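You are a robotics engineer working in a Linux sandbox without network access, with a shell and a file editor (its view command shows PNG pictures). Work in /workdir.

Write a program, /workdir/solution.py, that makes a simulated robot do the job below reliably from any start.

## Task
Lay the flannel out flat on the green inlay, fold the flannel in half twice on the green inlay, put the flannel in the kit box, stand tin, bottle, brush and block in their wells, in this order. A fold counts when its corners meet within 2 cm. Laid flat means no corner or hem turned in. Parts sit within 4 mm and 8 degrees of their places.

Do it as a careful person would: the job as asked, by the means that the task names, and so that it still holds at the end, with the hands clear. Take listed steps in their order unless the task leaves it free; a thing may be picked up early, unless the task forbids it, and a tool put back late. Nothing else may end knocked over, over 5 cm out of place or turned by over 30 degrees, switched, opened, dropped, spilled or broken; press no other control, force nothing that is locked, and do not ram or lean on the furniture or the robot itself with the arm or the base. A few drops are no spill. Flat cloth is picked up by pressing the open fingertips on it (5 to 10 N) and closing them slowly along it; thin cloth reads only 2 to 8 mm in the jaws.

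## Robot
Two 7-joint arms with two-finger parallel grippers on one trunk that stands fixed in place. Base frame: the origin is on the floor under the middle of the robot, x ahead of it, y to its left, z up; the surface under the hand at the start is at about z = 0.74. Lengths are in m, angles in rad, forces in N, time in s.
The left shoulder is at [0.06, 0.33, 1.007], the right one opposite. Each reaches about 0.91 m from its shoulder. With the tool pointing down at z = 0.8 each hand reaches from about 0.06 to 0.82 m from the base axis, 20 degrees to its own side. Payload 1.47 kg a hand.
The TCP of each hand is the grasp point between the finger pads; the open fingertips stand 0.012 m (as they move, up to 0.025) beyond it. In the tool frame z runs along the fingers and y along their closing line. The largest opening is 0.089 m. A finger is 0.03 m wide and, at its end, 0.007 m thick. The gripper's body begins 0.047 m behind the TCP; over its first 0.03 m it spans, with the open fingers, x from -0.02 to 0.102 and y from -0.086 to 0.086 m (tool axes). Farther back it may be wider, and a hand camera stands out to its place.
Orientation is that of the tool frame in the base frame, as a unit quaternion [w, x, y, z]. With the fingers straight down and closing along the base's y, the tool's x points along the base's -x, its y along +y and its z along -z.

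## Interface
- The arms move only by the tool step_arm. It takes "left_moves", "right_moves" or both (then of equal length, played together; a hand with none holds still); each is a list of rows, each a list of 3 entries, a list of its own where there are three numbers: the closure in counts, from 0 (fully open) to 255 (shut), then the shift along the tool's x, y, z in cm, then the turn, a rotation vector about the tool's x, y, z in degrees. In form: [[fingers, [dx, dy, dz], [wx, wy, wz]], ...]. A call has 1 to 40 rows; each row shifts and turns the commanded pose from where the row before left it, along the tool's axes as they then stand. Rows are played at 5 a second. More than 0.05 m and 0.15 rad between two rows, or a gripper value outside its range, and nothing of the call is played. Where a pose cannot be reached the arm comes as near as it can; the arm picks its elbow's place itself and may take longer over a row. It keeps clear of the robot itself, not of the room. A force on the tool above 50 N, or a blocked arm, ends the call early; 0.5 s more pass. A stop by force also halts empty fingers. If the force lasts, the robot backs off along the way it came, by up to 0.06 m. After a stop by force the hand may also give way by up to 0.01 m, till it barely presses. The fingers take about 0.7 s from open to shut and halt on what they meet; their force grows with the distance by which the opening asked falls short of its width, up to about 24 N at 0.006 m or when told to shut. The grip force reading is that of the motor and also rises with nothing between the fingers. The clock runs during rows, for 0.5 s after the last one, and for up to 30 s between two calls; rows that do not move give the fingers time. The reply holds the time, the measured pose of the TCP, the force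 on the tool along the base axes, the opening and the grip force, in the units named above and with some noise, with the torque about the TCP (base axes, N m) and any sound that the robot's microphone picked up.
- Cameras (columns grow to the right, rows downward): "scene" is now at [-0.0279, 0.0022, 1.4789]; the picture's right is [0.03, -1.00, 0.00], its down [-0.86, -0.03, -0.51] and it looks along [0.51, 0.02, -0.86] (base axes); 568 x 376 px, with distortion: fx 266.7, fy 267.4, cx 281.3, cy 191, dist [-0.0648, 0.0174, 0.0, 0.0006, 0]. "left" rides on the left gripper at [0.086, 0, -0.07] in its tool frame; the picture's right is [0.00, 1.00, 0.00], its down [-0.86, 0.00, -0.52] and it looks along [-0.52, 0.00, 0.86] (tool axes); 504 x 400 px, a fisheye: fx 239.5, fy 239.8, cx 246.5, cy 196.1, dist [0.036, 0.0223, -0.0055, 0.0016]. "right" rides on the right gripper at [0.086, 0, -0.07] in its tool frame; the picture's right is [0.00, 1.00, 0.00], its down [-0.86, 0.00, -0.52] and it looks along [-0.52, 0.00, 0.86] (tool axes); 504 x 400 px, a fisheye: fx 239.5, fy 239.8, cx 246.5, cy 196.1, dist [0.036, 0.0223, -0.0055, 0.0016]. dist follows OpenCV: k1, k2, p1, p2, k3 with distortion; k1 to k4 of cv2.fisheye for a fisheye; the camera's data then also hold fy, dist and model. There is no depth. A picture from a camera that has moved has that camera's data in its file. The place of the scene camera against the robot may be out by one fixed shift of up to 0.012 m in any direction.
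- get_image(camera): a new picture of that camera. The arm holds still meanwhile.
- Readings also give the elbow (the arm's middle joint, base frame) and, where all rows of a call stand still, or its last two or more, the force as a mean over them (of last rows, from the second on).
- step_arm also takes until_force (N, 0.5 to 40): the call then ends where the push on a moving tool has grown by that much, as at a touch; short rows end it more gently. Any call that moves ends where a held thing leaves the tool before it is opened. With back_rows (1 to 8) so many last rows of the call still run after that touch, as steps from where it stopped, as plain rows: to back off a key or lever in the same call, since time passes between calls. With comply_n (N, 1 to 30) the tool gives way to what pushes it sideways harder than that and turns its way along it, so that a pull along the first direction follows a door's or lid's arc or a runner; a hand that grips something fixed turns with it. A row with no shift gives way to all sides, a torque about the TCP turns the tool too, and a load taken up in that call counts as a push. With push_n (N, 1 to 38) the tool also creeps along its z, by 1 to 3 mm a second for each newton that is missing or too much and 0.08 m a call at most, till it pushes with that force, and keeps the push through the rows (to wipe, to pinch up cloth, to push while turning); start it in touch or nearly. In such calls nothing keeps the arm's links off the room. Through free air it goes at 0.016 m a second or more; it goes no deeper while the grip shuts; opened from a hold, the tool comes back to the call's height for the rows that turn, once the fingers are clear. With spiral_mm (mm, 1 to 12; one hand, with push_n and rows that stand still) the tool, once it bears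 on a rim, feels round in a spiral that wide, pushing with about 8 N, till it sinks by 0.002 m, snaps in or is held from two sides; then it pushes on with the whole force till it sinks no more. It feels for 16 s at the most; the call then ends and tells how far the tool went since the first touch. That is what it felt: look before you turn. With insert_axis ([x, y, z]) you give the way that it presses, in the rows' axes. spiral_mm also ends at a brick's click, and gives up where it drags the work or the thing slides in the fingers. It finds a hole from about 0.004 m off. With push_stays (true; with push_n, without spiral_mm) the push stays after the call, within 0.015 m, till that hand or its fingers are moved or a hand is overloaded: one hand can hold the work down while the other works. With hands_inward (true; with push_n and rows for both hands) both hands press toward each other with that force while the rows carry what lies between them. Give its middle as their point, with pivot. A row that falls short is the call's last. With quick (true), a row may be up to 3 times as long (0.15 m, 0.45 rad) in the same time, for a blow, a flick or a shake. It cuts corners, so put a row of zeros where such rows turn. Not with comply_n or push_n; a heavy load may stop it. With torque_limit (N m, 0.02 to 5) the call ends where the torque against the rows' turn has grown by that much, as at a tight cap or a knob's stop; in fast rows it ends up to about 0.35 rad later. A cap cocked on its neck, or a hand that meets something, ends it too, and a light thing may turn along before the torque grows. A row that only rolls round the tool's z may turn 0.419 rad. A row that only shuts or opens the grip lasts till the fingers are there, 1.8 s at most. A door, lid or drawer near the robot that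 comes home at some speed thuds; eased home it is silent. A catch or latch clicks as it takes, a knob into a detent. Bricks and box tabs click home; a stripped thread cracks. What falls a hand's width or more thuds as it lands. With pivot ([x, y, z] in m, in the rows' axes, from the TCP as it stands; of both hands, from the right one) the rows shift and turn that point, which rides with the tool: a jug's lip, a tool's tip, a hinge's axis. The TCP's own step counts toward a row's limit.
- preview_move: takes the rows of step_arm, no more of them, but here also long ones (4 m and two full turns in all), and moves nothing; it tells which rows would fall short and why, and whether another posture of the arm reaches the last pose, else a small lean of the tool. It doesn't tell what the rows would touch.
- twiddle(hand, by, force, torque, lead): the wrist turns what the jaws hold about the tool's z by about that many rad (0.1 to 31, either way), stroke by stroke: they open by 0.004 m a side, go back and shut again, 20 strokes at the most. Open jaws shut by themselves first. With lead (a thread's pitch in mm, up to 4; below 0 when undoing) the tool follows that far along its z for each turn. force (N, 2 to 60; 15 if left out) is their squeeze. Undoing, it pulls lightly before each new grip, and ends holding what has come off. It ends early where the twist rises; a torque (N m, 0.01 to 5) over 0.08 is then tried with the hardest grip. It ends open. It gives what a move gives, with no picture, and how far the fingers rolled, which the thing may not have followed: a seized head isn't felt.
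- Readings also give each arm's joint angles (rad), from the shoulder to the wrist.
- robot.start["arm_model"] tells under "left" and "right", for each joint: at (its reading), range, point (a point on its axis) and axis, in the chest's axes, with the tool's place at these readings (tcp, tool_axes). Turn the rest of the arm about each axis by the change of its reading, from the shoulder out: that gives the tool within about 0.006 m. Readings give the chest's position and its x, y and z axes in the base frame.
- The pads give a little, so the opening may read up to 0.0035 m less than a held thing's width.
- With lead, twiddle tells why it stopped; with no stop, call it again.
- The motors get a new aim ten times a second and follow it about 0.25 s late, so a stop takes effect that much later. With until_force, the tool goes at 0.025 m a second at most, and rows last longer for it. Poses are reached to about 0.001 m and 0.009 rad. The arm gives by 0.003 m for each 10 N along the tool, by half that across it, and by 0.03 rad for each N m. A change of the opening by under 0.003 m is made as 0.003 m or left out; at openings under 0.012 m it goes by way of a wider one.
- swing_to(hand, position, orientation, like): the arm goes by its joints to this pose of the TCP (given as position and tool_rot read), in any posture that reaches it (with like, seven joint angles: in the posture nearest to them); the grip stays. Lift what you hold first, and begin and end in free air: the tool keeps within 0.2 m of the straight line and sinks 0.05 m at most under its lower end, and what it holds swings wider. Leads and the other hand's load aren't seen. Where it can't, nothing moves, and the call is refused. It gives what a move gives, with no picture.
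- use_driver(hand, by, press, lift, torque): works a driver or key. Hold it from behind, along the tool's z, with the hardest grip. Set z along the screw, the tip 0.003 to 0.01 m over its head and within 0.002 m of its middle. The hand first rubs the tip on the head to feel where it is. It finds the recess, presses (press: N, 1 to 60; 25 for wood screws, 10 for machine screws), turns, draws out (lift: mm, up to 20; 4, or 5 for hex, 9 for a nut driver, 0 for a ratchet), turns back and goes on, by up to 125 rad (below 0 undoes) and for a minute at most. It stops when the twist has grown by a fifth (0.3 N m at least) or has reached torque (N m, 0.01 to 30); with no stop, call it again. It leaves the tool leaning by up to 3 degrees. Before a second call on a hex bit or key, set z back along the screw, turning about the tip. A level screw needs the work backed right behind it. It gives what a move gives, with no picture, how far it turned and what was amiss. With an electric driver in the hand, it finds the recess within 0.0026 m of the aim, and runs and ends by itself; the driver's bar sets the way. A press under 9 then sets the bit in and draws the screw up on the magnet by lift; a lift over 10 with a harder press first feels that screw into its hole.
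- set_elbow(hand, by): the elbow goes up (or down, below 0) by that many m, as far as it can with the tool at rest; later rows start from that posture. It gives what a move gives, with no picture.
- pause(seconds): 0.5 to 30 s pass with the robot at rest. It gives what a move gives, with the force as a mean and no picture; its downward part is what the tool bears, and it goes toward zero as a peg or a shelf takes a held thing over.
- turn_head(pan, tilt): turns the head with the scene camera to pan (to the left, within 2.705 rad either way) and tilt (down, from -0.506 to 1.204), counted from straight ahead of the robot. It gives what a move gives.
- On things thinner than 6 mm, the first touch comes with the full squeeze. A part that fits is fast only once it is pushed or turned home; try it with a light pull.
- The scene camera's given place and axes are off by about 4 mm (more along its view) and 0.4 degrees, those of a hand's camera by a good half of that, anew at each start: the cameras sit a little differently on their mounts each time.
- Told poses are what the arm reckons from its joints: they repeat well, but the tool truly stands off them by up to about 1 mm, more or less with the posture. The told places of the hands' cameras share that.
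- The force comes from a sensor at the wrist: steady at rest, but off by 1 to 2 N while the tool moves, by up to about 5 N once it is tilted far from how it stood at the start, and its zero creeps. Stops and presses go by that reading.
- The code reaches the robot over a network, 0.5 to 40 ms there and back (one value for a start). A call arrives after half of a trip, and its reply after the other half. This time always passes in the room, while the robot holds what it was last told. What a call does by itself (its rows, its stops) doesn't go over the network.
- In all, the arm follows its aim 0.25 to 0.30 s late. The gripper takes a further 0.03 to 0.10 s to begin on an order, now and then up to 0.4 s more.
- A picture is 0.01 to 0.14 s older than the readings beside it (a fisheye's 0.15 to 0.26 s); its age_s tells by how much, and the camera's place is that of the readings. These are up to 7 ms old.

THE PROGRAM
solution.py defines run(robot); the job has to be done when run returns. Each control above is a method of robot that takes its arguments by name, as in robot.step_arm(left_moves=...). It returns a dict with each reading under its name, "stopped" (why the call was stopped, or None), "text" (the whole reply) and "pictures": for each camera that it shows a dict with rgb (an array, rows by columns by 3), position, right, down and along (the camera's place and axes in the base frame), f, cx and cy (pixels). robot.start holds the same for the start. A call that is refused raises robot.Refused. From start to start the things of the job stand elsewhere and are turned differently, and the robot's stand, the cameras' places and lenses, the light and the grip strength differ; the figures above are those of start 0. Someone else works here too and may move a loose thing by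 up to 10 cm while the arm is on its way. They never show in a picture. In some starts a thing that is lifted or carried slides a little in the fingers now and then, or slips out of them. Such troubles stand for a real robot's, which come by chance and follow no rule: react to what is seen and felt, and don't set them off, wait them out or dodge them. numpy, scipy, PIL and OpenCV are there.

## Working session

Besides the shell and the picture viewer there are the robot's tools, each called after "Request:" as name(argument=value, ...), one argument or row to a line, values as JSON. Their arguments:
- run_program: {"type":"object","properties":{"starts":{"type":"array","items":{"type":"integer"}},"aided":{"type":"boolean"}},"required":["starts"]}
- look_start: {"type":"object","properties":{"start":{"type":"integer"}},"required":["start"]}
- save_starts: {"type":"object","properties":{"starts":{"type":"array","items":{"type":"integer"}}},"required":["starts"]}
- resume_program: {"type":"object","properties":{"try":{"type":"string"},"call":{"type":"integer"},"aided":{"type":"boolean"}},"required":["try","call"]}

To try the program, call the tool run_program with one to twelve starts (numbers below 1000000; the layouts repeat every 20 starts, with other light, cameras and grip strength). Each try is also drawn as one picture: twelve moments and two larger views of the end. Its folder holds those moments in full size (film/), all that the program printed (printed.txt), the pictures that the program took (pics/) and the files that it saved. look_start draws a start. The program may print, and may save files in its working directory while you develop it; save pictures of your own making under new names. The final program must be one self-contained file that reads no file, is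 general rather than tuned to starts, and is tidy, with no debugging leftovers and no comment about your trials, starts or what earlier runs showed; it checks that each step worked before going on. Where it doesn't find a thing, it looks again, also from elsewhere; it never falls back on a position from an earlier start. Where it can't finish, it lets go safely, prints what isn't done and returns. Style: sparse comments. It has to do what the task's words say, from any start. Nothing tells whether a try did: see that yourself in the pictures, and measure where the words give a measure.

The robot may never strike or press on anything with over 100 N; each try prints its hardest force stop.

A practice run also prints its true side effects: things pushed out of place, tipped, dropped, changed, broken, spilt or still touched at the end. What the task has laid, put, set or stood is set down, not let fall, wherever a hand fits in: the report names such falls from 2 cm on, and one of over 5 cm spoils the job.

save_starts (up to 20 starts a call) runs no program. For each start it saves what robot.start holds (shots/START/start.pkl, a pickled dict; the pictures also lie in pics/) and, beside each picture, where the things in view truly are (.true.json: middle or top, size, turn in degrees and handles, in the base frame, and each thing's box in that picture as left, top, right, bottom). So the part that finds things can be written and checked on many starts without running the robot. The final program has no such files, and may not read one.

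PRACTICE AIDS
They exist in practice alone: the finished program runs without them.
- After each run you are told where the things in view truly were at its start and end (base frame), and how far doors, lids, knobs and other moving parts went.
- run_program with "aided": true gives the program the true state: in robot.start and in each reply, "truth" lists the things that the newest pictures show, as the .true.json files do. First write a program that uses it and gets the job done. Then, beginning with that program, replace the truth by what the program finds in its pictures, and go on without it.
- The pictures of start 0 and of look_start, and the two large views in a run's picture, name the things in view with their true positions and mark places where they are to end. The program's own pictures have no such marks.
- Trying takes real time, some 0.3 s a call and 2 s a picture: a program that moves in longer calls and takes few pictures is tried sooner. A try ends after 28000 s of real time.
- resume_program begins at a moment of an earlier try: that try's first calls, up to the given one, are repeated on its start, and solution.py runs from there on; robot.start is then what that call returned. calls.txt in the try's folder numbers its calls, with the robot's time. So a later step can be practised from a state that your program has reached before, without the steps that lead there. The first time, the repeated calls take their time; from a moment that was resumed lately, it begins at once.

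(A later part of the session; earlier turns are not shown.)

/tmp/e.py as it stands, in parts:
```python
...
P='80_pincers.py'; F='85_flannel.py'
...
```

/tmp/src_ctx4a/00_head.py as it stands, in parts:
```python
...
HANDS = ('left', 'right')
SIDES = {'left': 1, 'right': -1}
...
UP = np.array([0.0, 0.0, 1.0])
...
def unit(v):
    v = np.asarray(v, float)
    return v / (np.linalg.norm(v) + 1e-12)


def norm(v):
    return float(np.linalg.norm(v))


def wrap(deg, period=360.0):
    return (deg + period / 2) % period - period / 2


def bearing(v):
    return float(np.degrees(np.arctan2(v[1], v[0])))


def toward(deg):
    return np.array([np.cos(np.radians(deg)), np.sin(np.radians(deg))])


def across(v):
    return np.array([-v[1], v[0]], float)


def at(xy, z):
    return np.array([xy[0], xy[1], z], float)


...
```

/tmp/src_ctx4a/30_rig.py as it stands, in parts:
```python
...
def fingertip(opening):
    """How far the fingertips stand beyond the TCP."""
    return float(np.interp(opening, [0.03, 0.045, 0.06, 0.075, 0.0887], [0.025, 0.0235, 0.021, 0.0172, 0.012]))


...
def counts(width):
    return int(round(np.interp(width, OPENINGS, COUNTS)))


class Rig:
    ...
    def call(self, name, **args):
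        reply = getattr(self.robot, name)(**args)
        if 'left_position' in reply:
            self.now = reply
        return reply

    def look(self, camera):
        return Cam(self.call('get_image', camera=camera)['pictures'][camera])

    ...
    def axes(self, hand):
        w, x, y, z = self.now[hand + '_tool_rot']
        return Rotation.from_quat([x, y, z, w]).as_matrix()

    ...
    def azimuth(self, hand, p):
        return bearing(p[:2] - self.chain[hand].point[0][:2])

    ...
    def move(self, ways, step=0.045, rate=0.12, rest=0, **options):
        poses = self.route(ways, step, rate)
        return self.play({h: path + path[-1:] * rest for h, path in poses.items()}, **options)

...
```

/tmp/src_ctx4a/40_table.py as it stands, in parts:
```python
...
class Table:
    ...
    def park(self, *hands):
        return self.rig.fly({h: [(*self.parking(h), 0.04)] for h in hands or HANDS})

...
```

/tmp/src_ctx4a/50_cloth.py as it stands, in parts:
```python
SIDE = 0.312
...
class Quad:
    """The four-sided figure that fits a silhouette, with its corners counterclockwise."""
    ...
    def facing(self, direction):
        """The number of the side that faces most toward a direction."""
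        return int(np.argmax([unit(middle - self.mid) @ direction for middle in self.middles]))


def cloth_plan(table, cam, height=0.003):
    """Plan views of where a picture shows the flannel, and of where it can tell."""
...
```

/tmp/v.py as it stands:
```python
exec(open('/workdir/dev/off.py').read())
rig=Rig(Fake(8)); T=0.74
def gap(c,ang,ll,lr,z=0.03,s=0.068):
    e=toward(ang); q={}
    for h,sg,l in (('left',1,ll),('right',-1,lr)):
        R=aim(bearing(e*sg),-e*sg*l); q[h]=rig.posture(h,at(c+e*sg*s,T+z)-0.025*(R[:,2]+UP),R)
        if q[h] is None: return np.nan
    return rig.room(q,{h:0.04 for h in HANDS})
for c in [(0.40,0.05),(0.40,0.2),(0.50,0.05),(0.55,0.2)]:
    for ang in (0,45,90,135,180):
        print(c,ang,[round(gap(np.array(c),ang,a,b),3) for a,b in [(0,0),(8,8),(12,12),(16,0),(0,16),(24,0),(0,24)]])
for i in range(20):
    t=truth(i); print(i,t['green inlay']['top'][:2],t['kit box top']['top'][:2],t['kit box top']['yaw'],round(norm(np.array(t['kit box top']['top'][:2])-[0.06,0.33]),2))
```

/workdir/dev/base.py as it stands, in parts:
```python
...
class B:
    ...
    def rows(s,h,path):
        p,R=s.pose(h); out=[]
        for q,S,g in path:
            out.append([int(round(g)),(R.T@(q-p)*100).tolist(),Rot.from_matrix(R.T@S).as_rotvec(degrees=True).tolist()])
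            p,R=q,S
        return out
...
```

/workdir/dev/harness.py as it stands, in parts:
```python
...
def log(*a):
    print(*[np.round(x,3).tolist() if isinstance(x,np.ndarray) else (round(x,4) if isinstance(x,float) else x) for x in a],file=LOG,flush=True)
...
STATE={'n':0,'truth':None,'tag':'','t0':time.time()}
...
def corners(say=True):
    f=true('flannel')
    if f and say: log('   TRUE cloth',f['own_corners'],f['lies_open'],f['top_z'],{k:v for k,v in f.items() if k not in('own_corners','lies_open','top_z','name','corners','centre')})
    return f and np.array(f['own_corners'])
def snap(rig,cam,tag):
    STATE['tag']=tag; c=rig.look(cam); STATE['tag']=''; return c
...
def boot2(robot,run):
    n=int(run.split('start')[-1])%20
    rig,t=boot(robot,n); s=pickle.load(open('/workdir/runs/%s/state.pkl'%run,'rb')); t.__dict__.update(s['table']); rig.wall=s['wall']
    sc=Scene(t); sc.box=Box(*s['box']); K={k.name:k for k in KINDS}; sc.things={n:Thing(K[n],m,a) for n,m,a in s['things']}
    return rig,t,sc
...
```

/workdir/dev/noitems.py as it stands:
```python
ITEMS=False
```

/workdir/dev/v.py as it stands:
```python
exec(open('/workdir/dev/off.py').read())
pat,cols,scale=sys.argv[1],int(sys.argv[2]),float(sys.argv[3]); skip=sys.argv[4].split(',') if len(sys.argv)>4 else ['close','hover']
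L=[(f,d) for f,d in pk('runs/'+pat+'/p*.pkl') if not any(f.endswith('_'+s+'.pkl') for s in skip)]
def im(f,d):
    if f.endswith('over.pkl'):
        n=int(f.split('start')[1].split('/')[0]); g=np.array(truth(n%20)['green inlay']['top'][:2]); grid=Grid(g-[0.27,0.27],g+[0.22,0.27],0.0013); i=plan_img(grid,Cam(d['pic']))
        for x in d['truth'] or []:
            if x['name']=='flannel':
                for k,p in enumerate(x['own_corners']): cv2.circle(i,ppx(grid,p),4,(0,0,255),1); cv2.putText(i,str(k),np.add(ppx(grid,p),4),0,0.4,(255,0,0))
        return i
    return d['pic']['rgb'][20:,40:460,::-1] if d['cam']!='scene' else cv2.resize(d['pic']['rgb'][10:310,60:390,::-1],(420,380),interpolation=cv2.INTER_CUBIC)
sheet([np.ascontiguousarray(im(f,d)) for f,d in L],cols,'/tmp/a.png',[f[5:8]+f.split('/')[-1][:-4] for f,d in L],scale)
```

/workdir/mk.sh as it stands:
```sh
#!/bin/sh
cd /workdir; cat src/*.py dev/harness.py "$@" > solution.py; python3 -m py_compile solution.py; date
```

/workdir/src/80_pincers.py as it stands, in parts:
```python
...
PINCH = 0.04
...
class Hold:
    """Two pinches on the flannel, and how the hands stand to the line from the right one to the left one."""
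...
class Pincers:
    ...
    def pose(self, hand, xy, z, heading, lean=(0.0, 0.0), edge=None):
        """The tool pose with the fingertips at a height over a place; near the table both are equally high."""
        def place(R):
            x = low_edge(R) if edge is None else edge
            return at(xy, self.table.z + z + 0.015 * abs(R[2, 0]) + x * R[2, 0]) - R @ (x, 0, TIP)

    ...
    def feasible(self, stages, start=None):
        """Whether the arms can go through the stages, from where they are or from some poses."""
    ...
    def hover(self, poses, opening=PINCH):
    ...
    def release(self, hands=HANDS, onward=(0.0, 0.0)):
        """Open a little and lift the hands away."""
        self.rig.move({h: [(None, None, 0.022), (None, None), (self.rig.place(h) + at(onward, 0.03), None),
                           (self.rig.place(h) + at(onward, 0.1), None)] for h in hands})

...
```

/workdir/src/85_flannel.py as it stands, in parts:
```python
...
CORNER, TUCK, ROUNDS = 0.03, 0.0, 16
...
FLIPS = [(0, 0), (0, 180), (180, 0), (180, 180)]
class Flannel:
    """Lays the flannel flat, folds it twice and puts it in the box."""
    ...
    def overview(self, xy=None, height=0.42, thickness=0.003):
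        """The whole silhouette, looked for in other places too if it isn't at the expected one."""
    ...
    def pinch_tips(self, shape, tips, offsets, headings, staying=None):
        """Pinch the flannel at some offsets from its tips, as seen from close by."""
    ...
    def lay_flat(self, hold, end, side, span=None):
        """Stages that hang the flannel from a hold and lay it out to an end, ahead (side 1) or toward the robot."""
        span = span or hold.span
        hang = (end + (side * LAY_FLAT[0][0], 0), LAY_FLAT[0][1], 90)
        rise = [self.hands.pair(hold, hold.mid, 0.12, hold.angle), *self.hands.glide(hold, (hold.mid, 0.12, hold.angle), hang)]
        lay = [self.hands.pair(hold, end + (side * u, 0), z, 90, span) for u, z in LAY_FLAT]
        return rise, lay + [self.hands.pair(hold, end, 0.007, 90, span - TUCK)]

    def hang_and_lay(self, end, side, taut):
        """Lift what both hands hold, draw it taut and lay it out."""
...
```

View /tmp/a.png

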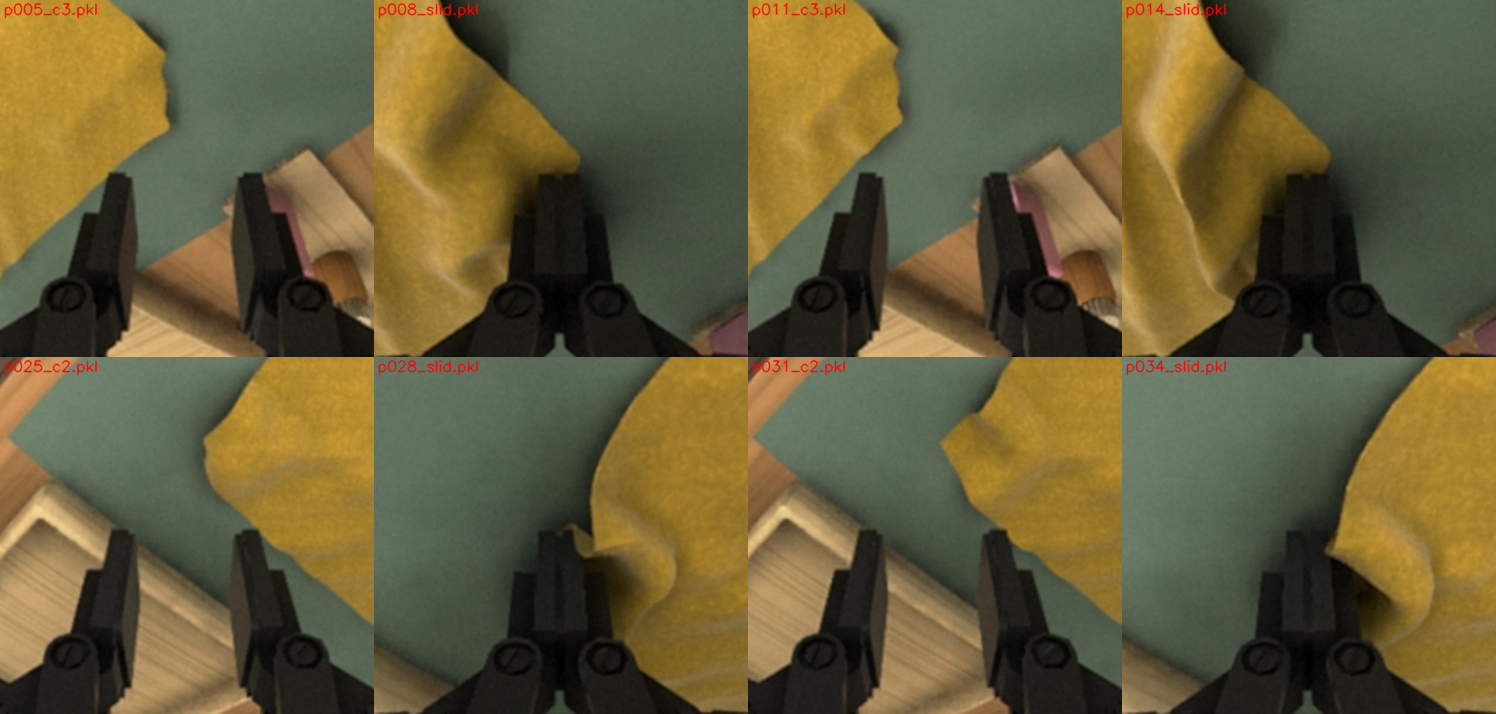

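```bash
cd /workdir
cat > dev/x6.py <<'E'
def flip(f,shape,a,b):
    hands=f.hands
    for a,b in ((a,b),(b,a)):
        e=unit(a-b); side=1 if across(e)@(shape.mid-a)>0 else -1
        tips,staying={'left':a,'right':b},{h:-SIDES[h]*e for h in HANDS}
        offsets={h:0.012*side*across(e)+CORNER*staying[h] for h in HANDS}
        for flips in FLIPS if abs(wrap(bearing(e)-90))<115 else []:
            headings={h:bearing(e)-90+fl for h,fl in zip(HANDS,flips)}
            try:
                wide,shut=({h:hands.pose(h,tips[h]+offsets[h]+slide*staying[h],0.004,headings[h]) for h in HANDS} for slide in (0.0,PINCH/2))
                stages=f.lay_flat(Hold(shut),f.home+(-side*0.11,0),-side)
            except Unreachable: continue
            if hands.feasible([shut,*stages[0],*stages[1]],wide):
                log('NOTE flip',a,b,side,flips)
                if not f.pinch_tips(shape,tips,offsets,headings,staying): return False
                if not f.hang_and_lay(f.home+(-side*0.11,0),-side,SIDE-2*CORNER-PINCH+0.003): return False
                snap(f.rig,'right','held'); hands.release(HANDS); return True
def wipe(f,h,start,out,length,force=4,pic=False):
    rig,hands=f.rig,f.hands
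    hd=wrap(bearing(out)+90-rig.azimuth(h,start),180)+rig.azimuth(h,start)
    p=hands.pose(h,start,0.003,hd); hands.hover({h:p},0.014)
    if pic: snap(rig,h,'pre')
    rig.move({h:[(p[0]+UP*0.03,p[1]),p]},0.03)
    ws=[0.014]*2+list(np.linspace(0.014,0.014+length,9)[1:])+[0.014+length]; R=rig.axes(h); rows=[]; w0=0.014
    for w in ws:
        rows.append([counts(w),(R.T@(at(out,0)*(w-w0)/2-UP*(fingertip(w0)-fingertip(w)))*100).tolist(),[0,0,0]]); w0=w
    rig.call('step_arm',push_n=force,**{h+'_moves':rows}); rig.opening[h]=w0
    if pic: snap(rig,h,'wiped')
    rig.move({h:[(rig.place(h)+UP*0.05,None)]})
    if pic: snap(rig,h,'post')
E
cat > dev/x7.py <<'E'
def run(robot):
    rig,t,sc=boot2(robot,'022_start8'); f=Flannel(sc)
    shape=f.overview(); q=Quad(shape); k0=q.facing(toward(0))
    log('NOTE',flip(f,shape,q.corners[(k0+1)%4],q.corners[(k0+2)%4]))
    shape=f.overview()
E
./mk.sh dev/h2.py dev/h3.py dev/noitems.py dev/x6.py dev/x7.py
```

```text
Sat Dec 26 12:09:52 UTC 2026
```

Request:
resume_program(
  try="027_start8",
  call=54,
  aided=true,
)

```text
start 8: the program ran to its end; ended at 120 s after 6 calls; force stops 0; side effects: none; picture: runs/029_start8/film.png
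truly, at the start (base frame, m): flannel middle [0.505, 0.189, 0.755], its own corners [[0.61, 0.185, 0.741], [0.507, 0.177, 0.741], [0.357, 0.114, 0.741], [0.549, 0.271, 0.741]], 30% lying open; green inlay top [0.52, 0.2, 0.74], turned -90.0 degrees; kit box top [0.423, -0.146, 0.746], turned -177.0 degrees; kit box middle [0.425, -0.179, 0.755], turned -177.0 degrees; polish tin middle [0.626, -0.235, 0.763], turned 130.0 degrees; cleaner bottle middle [0.721, -0.258, 0.751], turned -88.0 degrees; round brush middle [0.633, -0.134, 0.773], turned -20.0 degrees; buffing block middle [0.63, -0.048, 0.776], turned 11.0 degrees; small goods board middle [0.644, -0.16, 0.743], turned -88.0 degrees
truly, at the end (base frame, m): flannel middle [0.489, 0.172, 0.742], its own corners [[0.36, 0.034, 0.74], [0.335, 0.311, 0.753], [0.636, 0.329, 0.743], [0.624, 0.051, 0.743]], 93% lying open; green inlay top [0.52, 0.2, 0.74], turned -90.0 degrees; kit box top [0.423, -0.146, 0.746], turned -177.0 degrees; kit box middle [0.425, -0.179, 0.755], turned -177.0 degrees; polish tin middle [0.626, -0.235, 0.763], turned 130.0 degrees; cleaner bottle middle [0.721, -0.258, 0.751], turned -88.0 degrees; round brush middle [0.633, -0.134, 0.773], turned -20.0 degrees; buffing block middle [0.63, -0.048, 0.776], turned 11.0 degrees; small goods board middle [0.644, -0.16, 0.743], turned -88.0 degrees
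```

```bash
cd /workdir; grep -E "NOTE|VIEW|CRASH" runs/029_start8/log.txt
cat > dev/x7.py <<'E'
def run(robot):
    rig,t,sc=boot2(robot,'022_start8'); f=Flannel(sc)
    shape=f.overview(); q=Quad(shape); k0=q.facing(toward(0))
    near=lambda c:shape.line[np.argmin(np.linalg.norm(shape.line-c,axis=1))]
    r=flip(f,shape,near(q.corners[(k0+2)%4]),near(q.corners[(k0+3)%4]))
    if r is None: r=flip(f,shape,near(q.corners[(k0+1)%4]),near(q.corners[k0]))
    log('NOTE',r)
    shape=f.overview()
E
./mk.sh dev/h2.py dev/h3.py dev/noitems.py dev/x6.py dev/x7.py
```

```text
VIEW 3 area 0.96 sides [307, 307, 308, 298] diag [436, 427] blunt 17 stray 12 | open 0.93 d [278, 302, 278, 265, 404, 389] tuck FR,FL,NL,NR [30, 1, 7, 31]
NOTE None
VIEW 6 area 0.96 sides [306, 307, 309, 299] diag [436, 427] blunt 17 stray 12 | open 0.93 d [278, 302, 278, 265, 404, 389] tuck FR,FL,NL,NR [30, 1, 8, 32]
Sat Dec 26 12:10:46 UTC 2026
```

Request:
resume_program(
  try="027_start8",
  call=54,
  aided=true,
)

```text
start 8: the program ran to its end; ended at 140 s after 17 calls; force stops 0; side effects: none; picture: runs/030_start8/film.png
truly, at the start (base frame, m): flannel middle [0.505, 0.189, 0.755], its own corners [[0.61, 0.185, 0.741], [0.507, 0.177, 0.741], [0.357, 0.114, 0.741], [0.549, 0.271, 0.741]], 30% lying open; green inlay top [0.52, 0.2, 0.74], turned -90.0 degrees; kit box top [0.423, -0.146, 0.746], turned -177.0 degrees; kit box middle [0.425, -0.179, 0.755], turned -177.0 degrees; polish tin middle [0.626, -0.235, 0.763], turned 130.0 degrees; cleaner bottle middle [0.721, -0.258, 0.751], turned -88.0 degrees; round brush middle [0.633, -0.134, 0.773], turned -20.0 degrees; buffing block middle [0.63, -0.048, 0.776], turned 11.0 degrees; small goods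 board middle [0.644, -0.16, 0.743], turned -88.0 degrees
truly, at the end (base frame, m): flannel middle [0.507, 0.174, 0.743], its own corners [[0.545, 0.066, 0.742], [0.566, 0.307, 0.747], [0.354, 0.321, 0.741], [0.4, 0.03, 0.752]], 76% lying open; green inlay top [0.52, 0.2, 0.74], turned -90.0 degrees; kit box top [0.423, -0.146, 0.746], turned -177.0 degrees; kit box middle [0.425, -0.179, 0.755], turned -177.0 degrees; polish tin middle [0.626, -0.235, 0.763], turned 130.0 degrees; cleaner bottle middle [0.721, -0.258, 0.751], turned -88.0 degrees; round brush middle [0.633, -0.134, 0.773], turned -20.0 degrees; buffing block middle [0.63, -0.048, 0.776], turned 11.0 degrees; small goods board middle [0.644, -0.16, 0.743], turned -88.0 degrees
```

```bash
cd /workdir; grep -E "NOTE|VIEW|CRASH|PINCH|GO|LAID" runs/030_start8/log.txt; python3 dev/v.py 030_start8 3 1; tail -3 runs/030_start8/calls.txt
```

```text
VIEW 3 area 0.96 sides [307, 307, 308, 298] diag [436, 427] blunt 17 stray 12 | open 0.93 d [278, 302, 278, 265, 404, 389] tuck FR,FL,NL,NR [30, 1, 7, 31]
NOTE flip [0.333, 0.312] [0.352, 0.022] -1 (0, 0)
PINCH 9 True [0.0028, 0.0028]
LAID 12 True 0.215
NOTE True
VIEW 17 area 0.79 sides [315, 240, 305, 259] diag [400, 395] blunt 16 stray 11 | open 0.76 d [242, 213, 295, 150, 319, 323] tuck FR,FL,NL,NR [83, 51, 4, 29]
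69 137.9 s step_arm
70 139.7 s step_arm
71 139.7 s get_image
```

View /tmp/a.png

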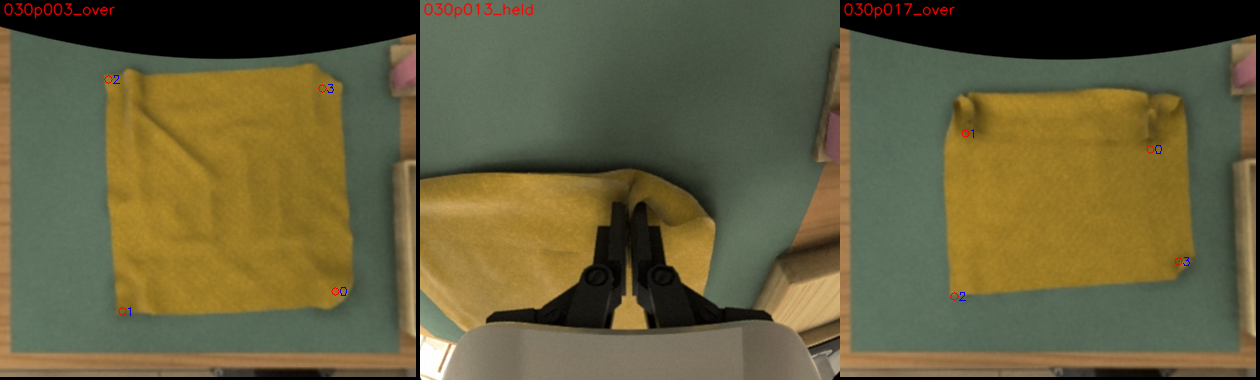

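```bash
cd /workdir; cat > dev/x7.py <<'E'
def run(robot):
    rig,t,sc=boot2(robot,'022_start8'); f=Flannel(sc)
    shape=f.overview(); q=Quad(shape); k0=q.facing(toward(0))
    FR,FL,NL,NR=[q.corners[(k0+i)%4] for i in range(4)]
    o=unit(NR-q.mid); wipe(f,'right',NR-0.072*o,o,0.06,pic=True)
    o=unit(FR-NR); wipe(f,'right',FR-0.078*o+0.07*unit(FL-FR),o,0.072,pic=True)
    t.park('right')
    o=unit(FL-NL); wipe(f,'left',FL-0.078*o-0.07*unit(FL-FR),o,0.072,pic=True)
    shape=f.overview()
E
./mk.sh dev/h2.py dev/h3.py dev/noitems.py dev/x6.py dev/x7.py
```

```text
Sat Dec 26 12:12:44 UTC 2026
```

Request:
resume_program(
  try="030_start8",
  call=71,
  aided=true,
)

```text
start 8: the program ran to its end; ended at 178 s after 33 calls; force stops 0; side effects: none; picture: runs/031_start8/film.png
truly, at the start (base frame, m): flannel middle [0.505, 0.189, 0.755], its own corners [[0.61, 0.185, 0.741], [0.507, 0.177, 0.741], [0.357, 0.114, 0.741], [0.549, 0.271, 0.741]], 30% lying open; green inlay top [0.52, 0.2, 0.74], turned -90.0 degrees; kit box top [0.423, -0.146, 0.746], turned -177.0 degrees; kit box middle [0.425, -0.179, 0.755], turned -177.0 degrees; polish tin middle [0.626, -0.235, 0.763], turned 130.0 degrees; cleaner bottle middle [0.721, -0.258, 0.751], turned -88.0 degrees; round brush middle [0.633, -0.134, 0.773], turned -20.0 degrees; buffing block middle [0.63, -0.048, 0.776], turned 11.0 degrees; small goods board middle [0.644, -0.16, 0.743], turned -88.0 degrees
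truly, at the end (base frame, m): flannel middle [0.537, 0.141, 0.743], its own corners [[0.582, 0.03, 0.742], [0.609, 0.276, 0.754], [0.37, 0.273, 0.741], [0.439, -0.011, 0.752]], 79% lying open; green inlay top [0.52, 0.2, 0.74], turned -90.0 degrees; kit box top [0.423, -0.146, 0.746], turned -177.0 degrees; kit box middle [0.425, -0.179, 0.755], turned -177.0 degrees; polish tin middle [0.626, -0.235, 0.763], turned 130.0 degrees; cleaner bottle middle [0.721, -0.258, 0.751], turned -88.0 degrees; round brush middle [0.633, -0.134, 0.773], turned -20.0 degrees; buffing block middle [0.63, -0.048, 0.776], turned 11.0 degrees; small goods board middle [0.644, -0.16, 0.743], turned -88.0 degrees
```

```bash
cd /workdir; grep -E "NOTE|VIEW|CRASH|PINCH|GO|LAID" runs/031_start8/log.txt; python3 dev/v.py 031_start8 4 1; tail -1 runs/031_start8/calls.txt
```

```text
VIEW 3 area 0.79 sides [315, 240, 302, 258] diag [400, 392] blunt 17 stray 12 | open 0.76 d [242, 213, 295, 150, 319, 323] tuck FR,FL,NL,NR [81, 49, 5, 29]
VIEW 33 area 0.82 sides [312, 237, 307, 279] diag [397, 409] blunt 18 stray 12 | open 0.79 d [248, 239, 292, 149, 322, 334] tuck FR,FL,NL,NR [76, 48, 4, 29]
104 177.8 s get_image
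```

View /tmp/a.png

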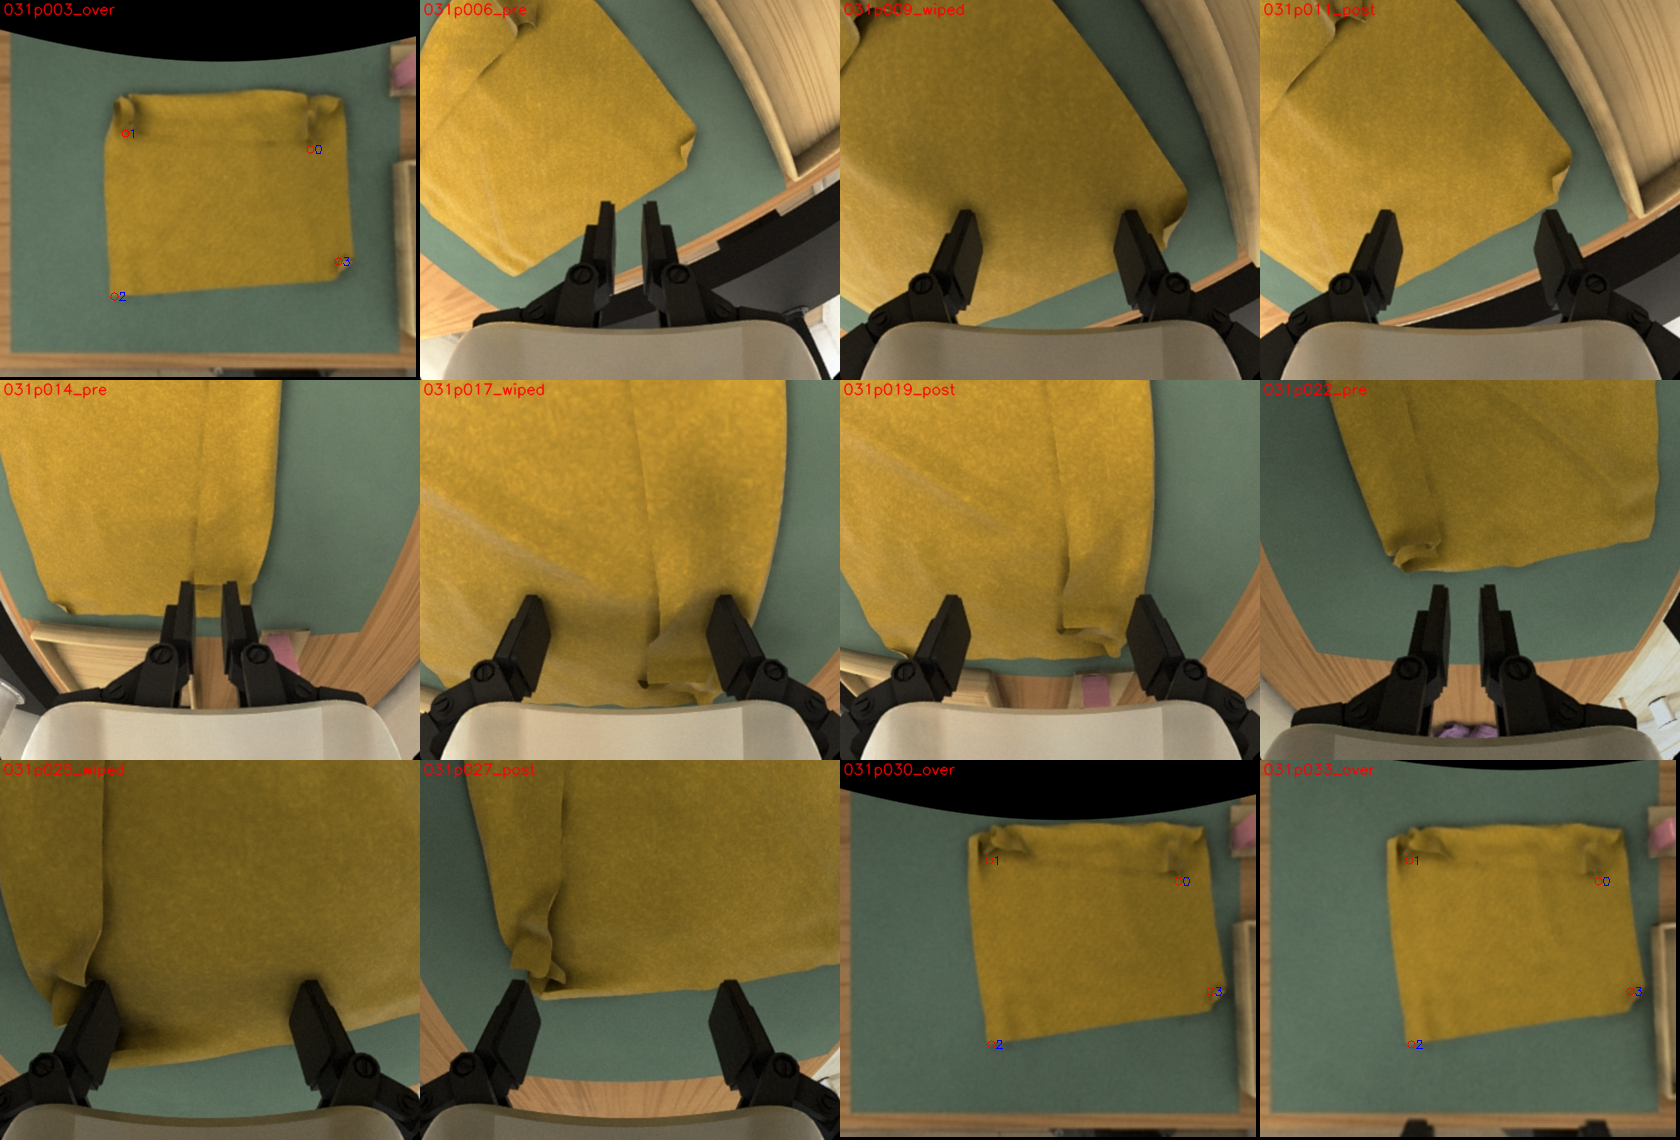

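```bash
cd /workdir
cat >> dev/x6.py <<'E'
def wipe(f,h,start,out,length,force=6,tilt=2.0,pic=False):
    rig,hands=f.rig,f.hands
    hd=wrap(bearing(out)+90-rig.azimuth(h,start),180)+rig.azimuth(h,start)
    p=hands.pose(h,start,0.003,hd,tilt*out); hands.hover({h:p},0.014)
    if pic: snap(rig,h,'pre')
    rig.move({h:[(p[0]+UP*0.03,p[1]),p]},0.03)
    ws=[0.014]*2+list(np.linspace(0.014,0.014+length,9)[1:])+[0.014+length]; R=rig.axes(h); rows=[]; w0=0.014
    y=np.array([0,np.sign(R[:2,1]@out),0])
    for w in ws:
        rows.append([counts(w),((y*(w-w0)/2+np.array([0,0,fingertip(w0)-fingertip(w)]))*100).tolist(),[0,0,0]]); w0=w
    rig.call('step_arm',push_n=force,**{h+'_moves':rows}); rig.opening[h]=w0
    if pic: snap(rig,h,'wiped')
    rig.move({h:[(rig.place(h)+UP*0.05,None)]})
    if pic: snap(rig,h,'post')
def edge(f,h,c,inward,hd):
    t,hands=f.table,f.hands
    hands.hover({h:hands.pose(h,c+0.01*inward,0.0,hd)},0.03); STATE['tag']='edge'
    m=cloth_plan(t,t.look(h),0.004)[0]; P=t.grid.xy[m]; P=P[np.abs((P-c)@across(inward))<0.03]; d=((P-c)@inward).min()
    C=corners(False); j=np.argmin(np.linalg.norm(C[:,:2]-c,axis=1)); tip=(C[j,:2]-c)@inward
    log('NOTE edge %.0f tip %.0f side %.0f z %.0f'%(d*1e3,tip*1e3,(C[j,:2]-c)@across(inward)*1e3,(C[j,2]-t.z)*1e3)); return d,tip
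E
cat > dev/x7.py <<'E'
def run(robot):
    rig,t,sc=boot2(robot,'022_start8'); f=Flannel(sc); hands=f.hands; h='right'
    shape=f.overview(); q=Quad(shape); k0=q.facing(toward(0))
    FR,FL,NL,NR=[q.corners[(k0+i)%4] for i in range(4)]
    if shape.area<0.85*SIDE**2:
        o=unit(NR-q.mid); wipe(f,'right',NR-0.066*o,o,0.066,pic=True)
    else:
      for c in (FR,NR):
        inward=unit(q.mid-c); hd=wrap(bearing(inward)+90-rig.azimuth(h,c),180)+rig.azimuth(h,c)
        for z in (0.001,0.005,None):
            d,tip=edge(f,h,c,inward,hd)
            if tip-d<0.004 or z is None: break
            p=hands.pose(h,c+(d-0.013)*inward,z,hd)
            rig.move({h:[(p[0]+UP*0.03,p[1],0.0),(p[0]+UP*0.03,None),p]},0.02)
            rig.move({h:[(p[0]+at(0.045*inward,0),None)]},0.008,rest=1); snap(rig,h,'slid')
            rig.move({h:[(rig.place(h)+UP*0.04,None)]})
    shape=f.overview()
E
./mk.sh dev/h2.py dev/h3.py dev/noitems.py dev/x6.py dev/x7.py
```

```text
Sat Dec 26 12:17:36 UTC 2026
```

Request:
resume_program(
  try="030_start8",
  call=71,
  aided=true,
)

```text
start 8: the program ran to its end; ended at 153 s after 14 calls; force stops 0; side effects: none; picture: runs/032_start8/film.png
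truly, at the start (base frame, m): flannel middle [0.505, 0.189, 0.755], its own corners [[0.61, 0.185, 0.741], [0.507, 0.177, 0.741], [0.357, 0.114, 0.741], [0.549, 0.271, 0.741]], 30% lying open; green inlay top [0.52, 0.2, 0.74], turned -90.0 degrees; kit box top [0.423, -0.146, 0.746], turned -177.0 degrees; kit box middle [0.425, -0.179, 0.755], turned -177.0 degrees; polish tin middle [0.626, -0.235, 0.763], turned 130.0 degrees; cleaner bottle middle [0.721, -0.258, 0.751], turned -88.0 degrees; round brush middle [0.633, -0.134, 0.773], turned -20.0 degrees; buffing block middle [0.63, -0.048, 0.776], turned 11.0 degrees; small goods board middle [0.644, -0.16, 0.743], turned -88.0 degrees
truly, at the end (base frame, m): flannel middle [0.507, 0.174, 0.743], its own corners [[0.545, 0.066, 0.742], [0.566, 0.307, 0.747], [0.354, 0.321, 0.741], [0.389, 0.018, 0.759]], 76% lying open; green inlay top [0.52, 0.2, 0.74], turned -90.0 degrees; kit box top [0.423, -0.146, 0.746], turned -177.0 degrees; kit box middle [0.425, -0.179, 0.755], turned -177.0 degrees; polish tin middle [0.626, -0.235, 0.763], turned 130.0 degrees; cleaner bottle middle [0.721, -0.258, 0.751], turned -88.0 degrees; round brush middle [0.633, -0.134, 0.773], turned -20.0 degrees; buffing block middle [0.63, -0.048, 0.776], turned 11.0 degrees; small goods board middle [0.644, -0.16, 0.743], turned -88.0 degrees
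```

Request:
resume_program(
  try="027_start8",
  call=54,
  aided=true,
)

```text
start 8: the program ran to its end; ended at 153 s after 34 calls; force stops 0; side effects: none; picture: runs/033_start8/film.png
truly, at the start (base frame, m): flannel middle [0.505, 0.189, 0.755], its own corners [[0.61, 0.185, 0.741], [0.507, 0.177, 0.741], [0.357, 0.114, 0.741], [0.549, 0.271, 0.741]], 30% lying open; green inlay top [0.52, 0.2, 0.74], turned -90.0 degrees; kit box top [0.423, -0.146, 0.746], turned -177.0 degrees; kit box middle [0.425, -0.179, 0.755], turned -177.0 degrees; polish tin middle [0.626, -0.235, 0.763], turned 130.0 degrees; cleaner bottle middle [0.721, -0.258, 0.751], turned -88.0 degrees; round brush middle [0.633, -0.134, 0.773], turned -20.0 degrees; buffing block middle [0.63, -0.048, 0.776], turned 11.0 degrees; small goods board middle [0.644, -0.16, 0.743], turned -88.0 degrees
truly, at the end (base frame, m): flannel middle [0.489, 0.172, 0.743], its own corners [[0.361, 0.024, 0.74], [0.335, 0.311, 0.753], [0.636, 0.329, 0.743], [0.623, 0.058, 0.741]], 93% lying open; green inlay top [0.52, 0.2, 0.74], turned -90.0 degrees; kit box top [0.423, -0.146, 0.746], turned -177.0 degrees; kit box middle [0.425, -0.179, 0.755], turned -177.0 degrees; polish tin middle [0.626, -0.235, 0.763], turned 130.0 degrees; cleaner bottle middle [0.721, -0.258, 0.751], turned -88.0 degrees; round brush middle [0.633, -0.134, 0.773], turned -20.0 degrees; buffing block middle [0.63, -0.048, 0.776], turned 11.0 degrees; small goods board middle [0.644, -0.16, 0.743], turned -88.0 degrees
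```

```bash
cd /workdir; grep -hE "NOTE|VIEW|CRASH|PINCH|GO|LAID" runs/03[23]_start8/log.txt; python3 dev/v.py '03[23]_start8' 5 0.75
```

```text
VIEW 3 area 0.79 sides [315, 238, 303, 259] diag [400, 392] blunt 15 stray 11 | open 0.76 d [242, 213, 295, 150, 319, 323] tuck FR,FL,NL,NR [81, 49, 5, 28]
VIEW 14 area 0.79 sides [315, 238, 304, 258] diag [401, 392] blunt 15 stray 11 | open 0.76 d [242, 213, 306, 164, 319, 339] tuck FR,FL,NL,NR [82, 49, 4, 11]
VIEW 3 area 0.96 sides [307, 307, 308, 298] diag [436, 427] blunt 17 stray 12 | open 0.93 d [278, 302, 278, 265, 404, 389] tuck FR,FL,NL,NR [30, 1, 7, 31]
NOTE edge 17 tip 31 side 2 z 3
NOTE edge 25 tip 41 side -5 z 2
NOTE edge 22 tip 36 side -3 z 1
NOTE edge 19 tip 31 side 3 z 0
NOTE edge 18 tip 30 side -2 z 0
NOTE edge 14 tip 25 side -4 z 0
VIEW 34 area 0.96 sides [306, 311, 311, 295] diag [438, 426] blunt 20 stray 14 | open 0.93 d [288, 302, 271, 264, 411, 384] tuck FR,FL,NL,NR [34, 2, 7, 27]
```

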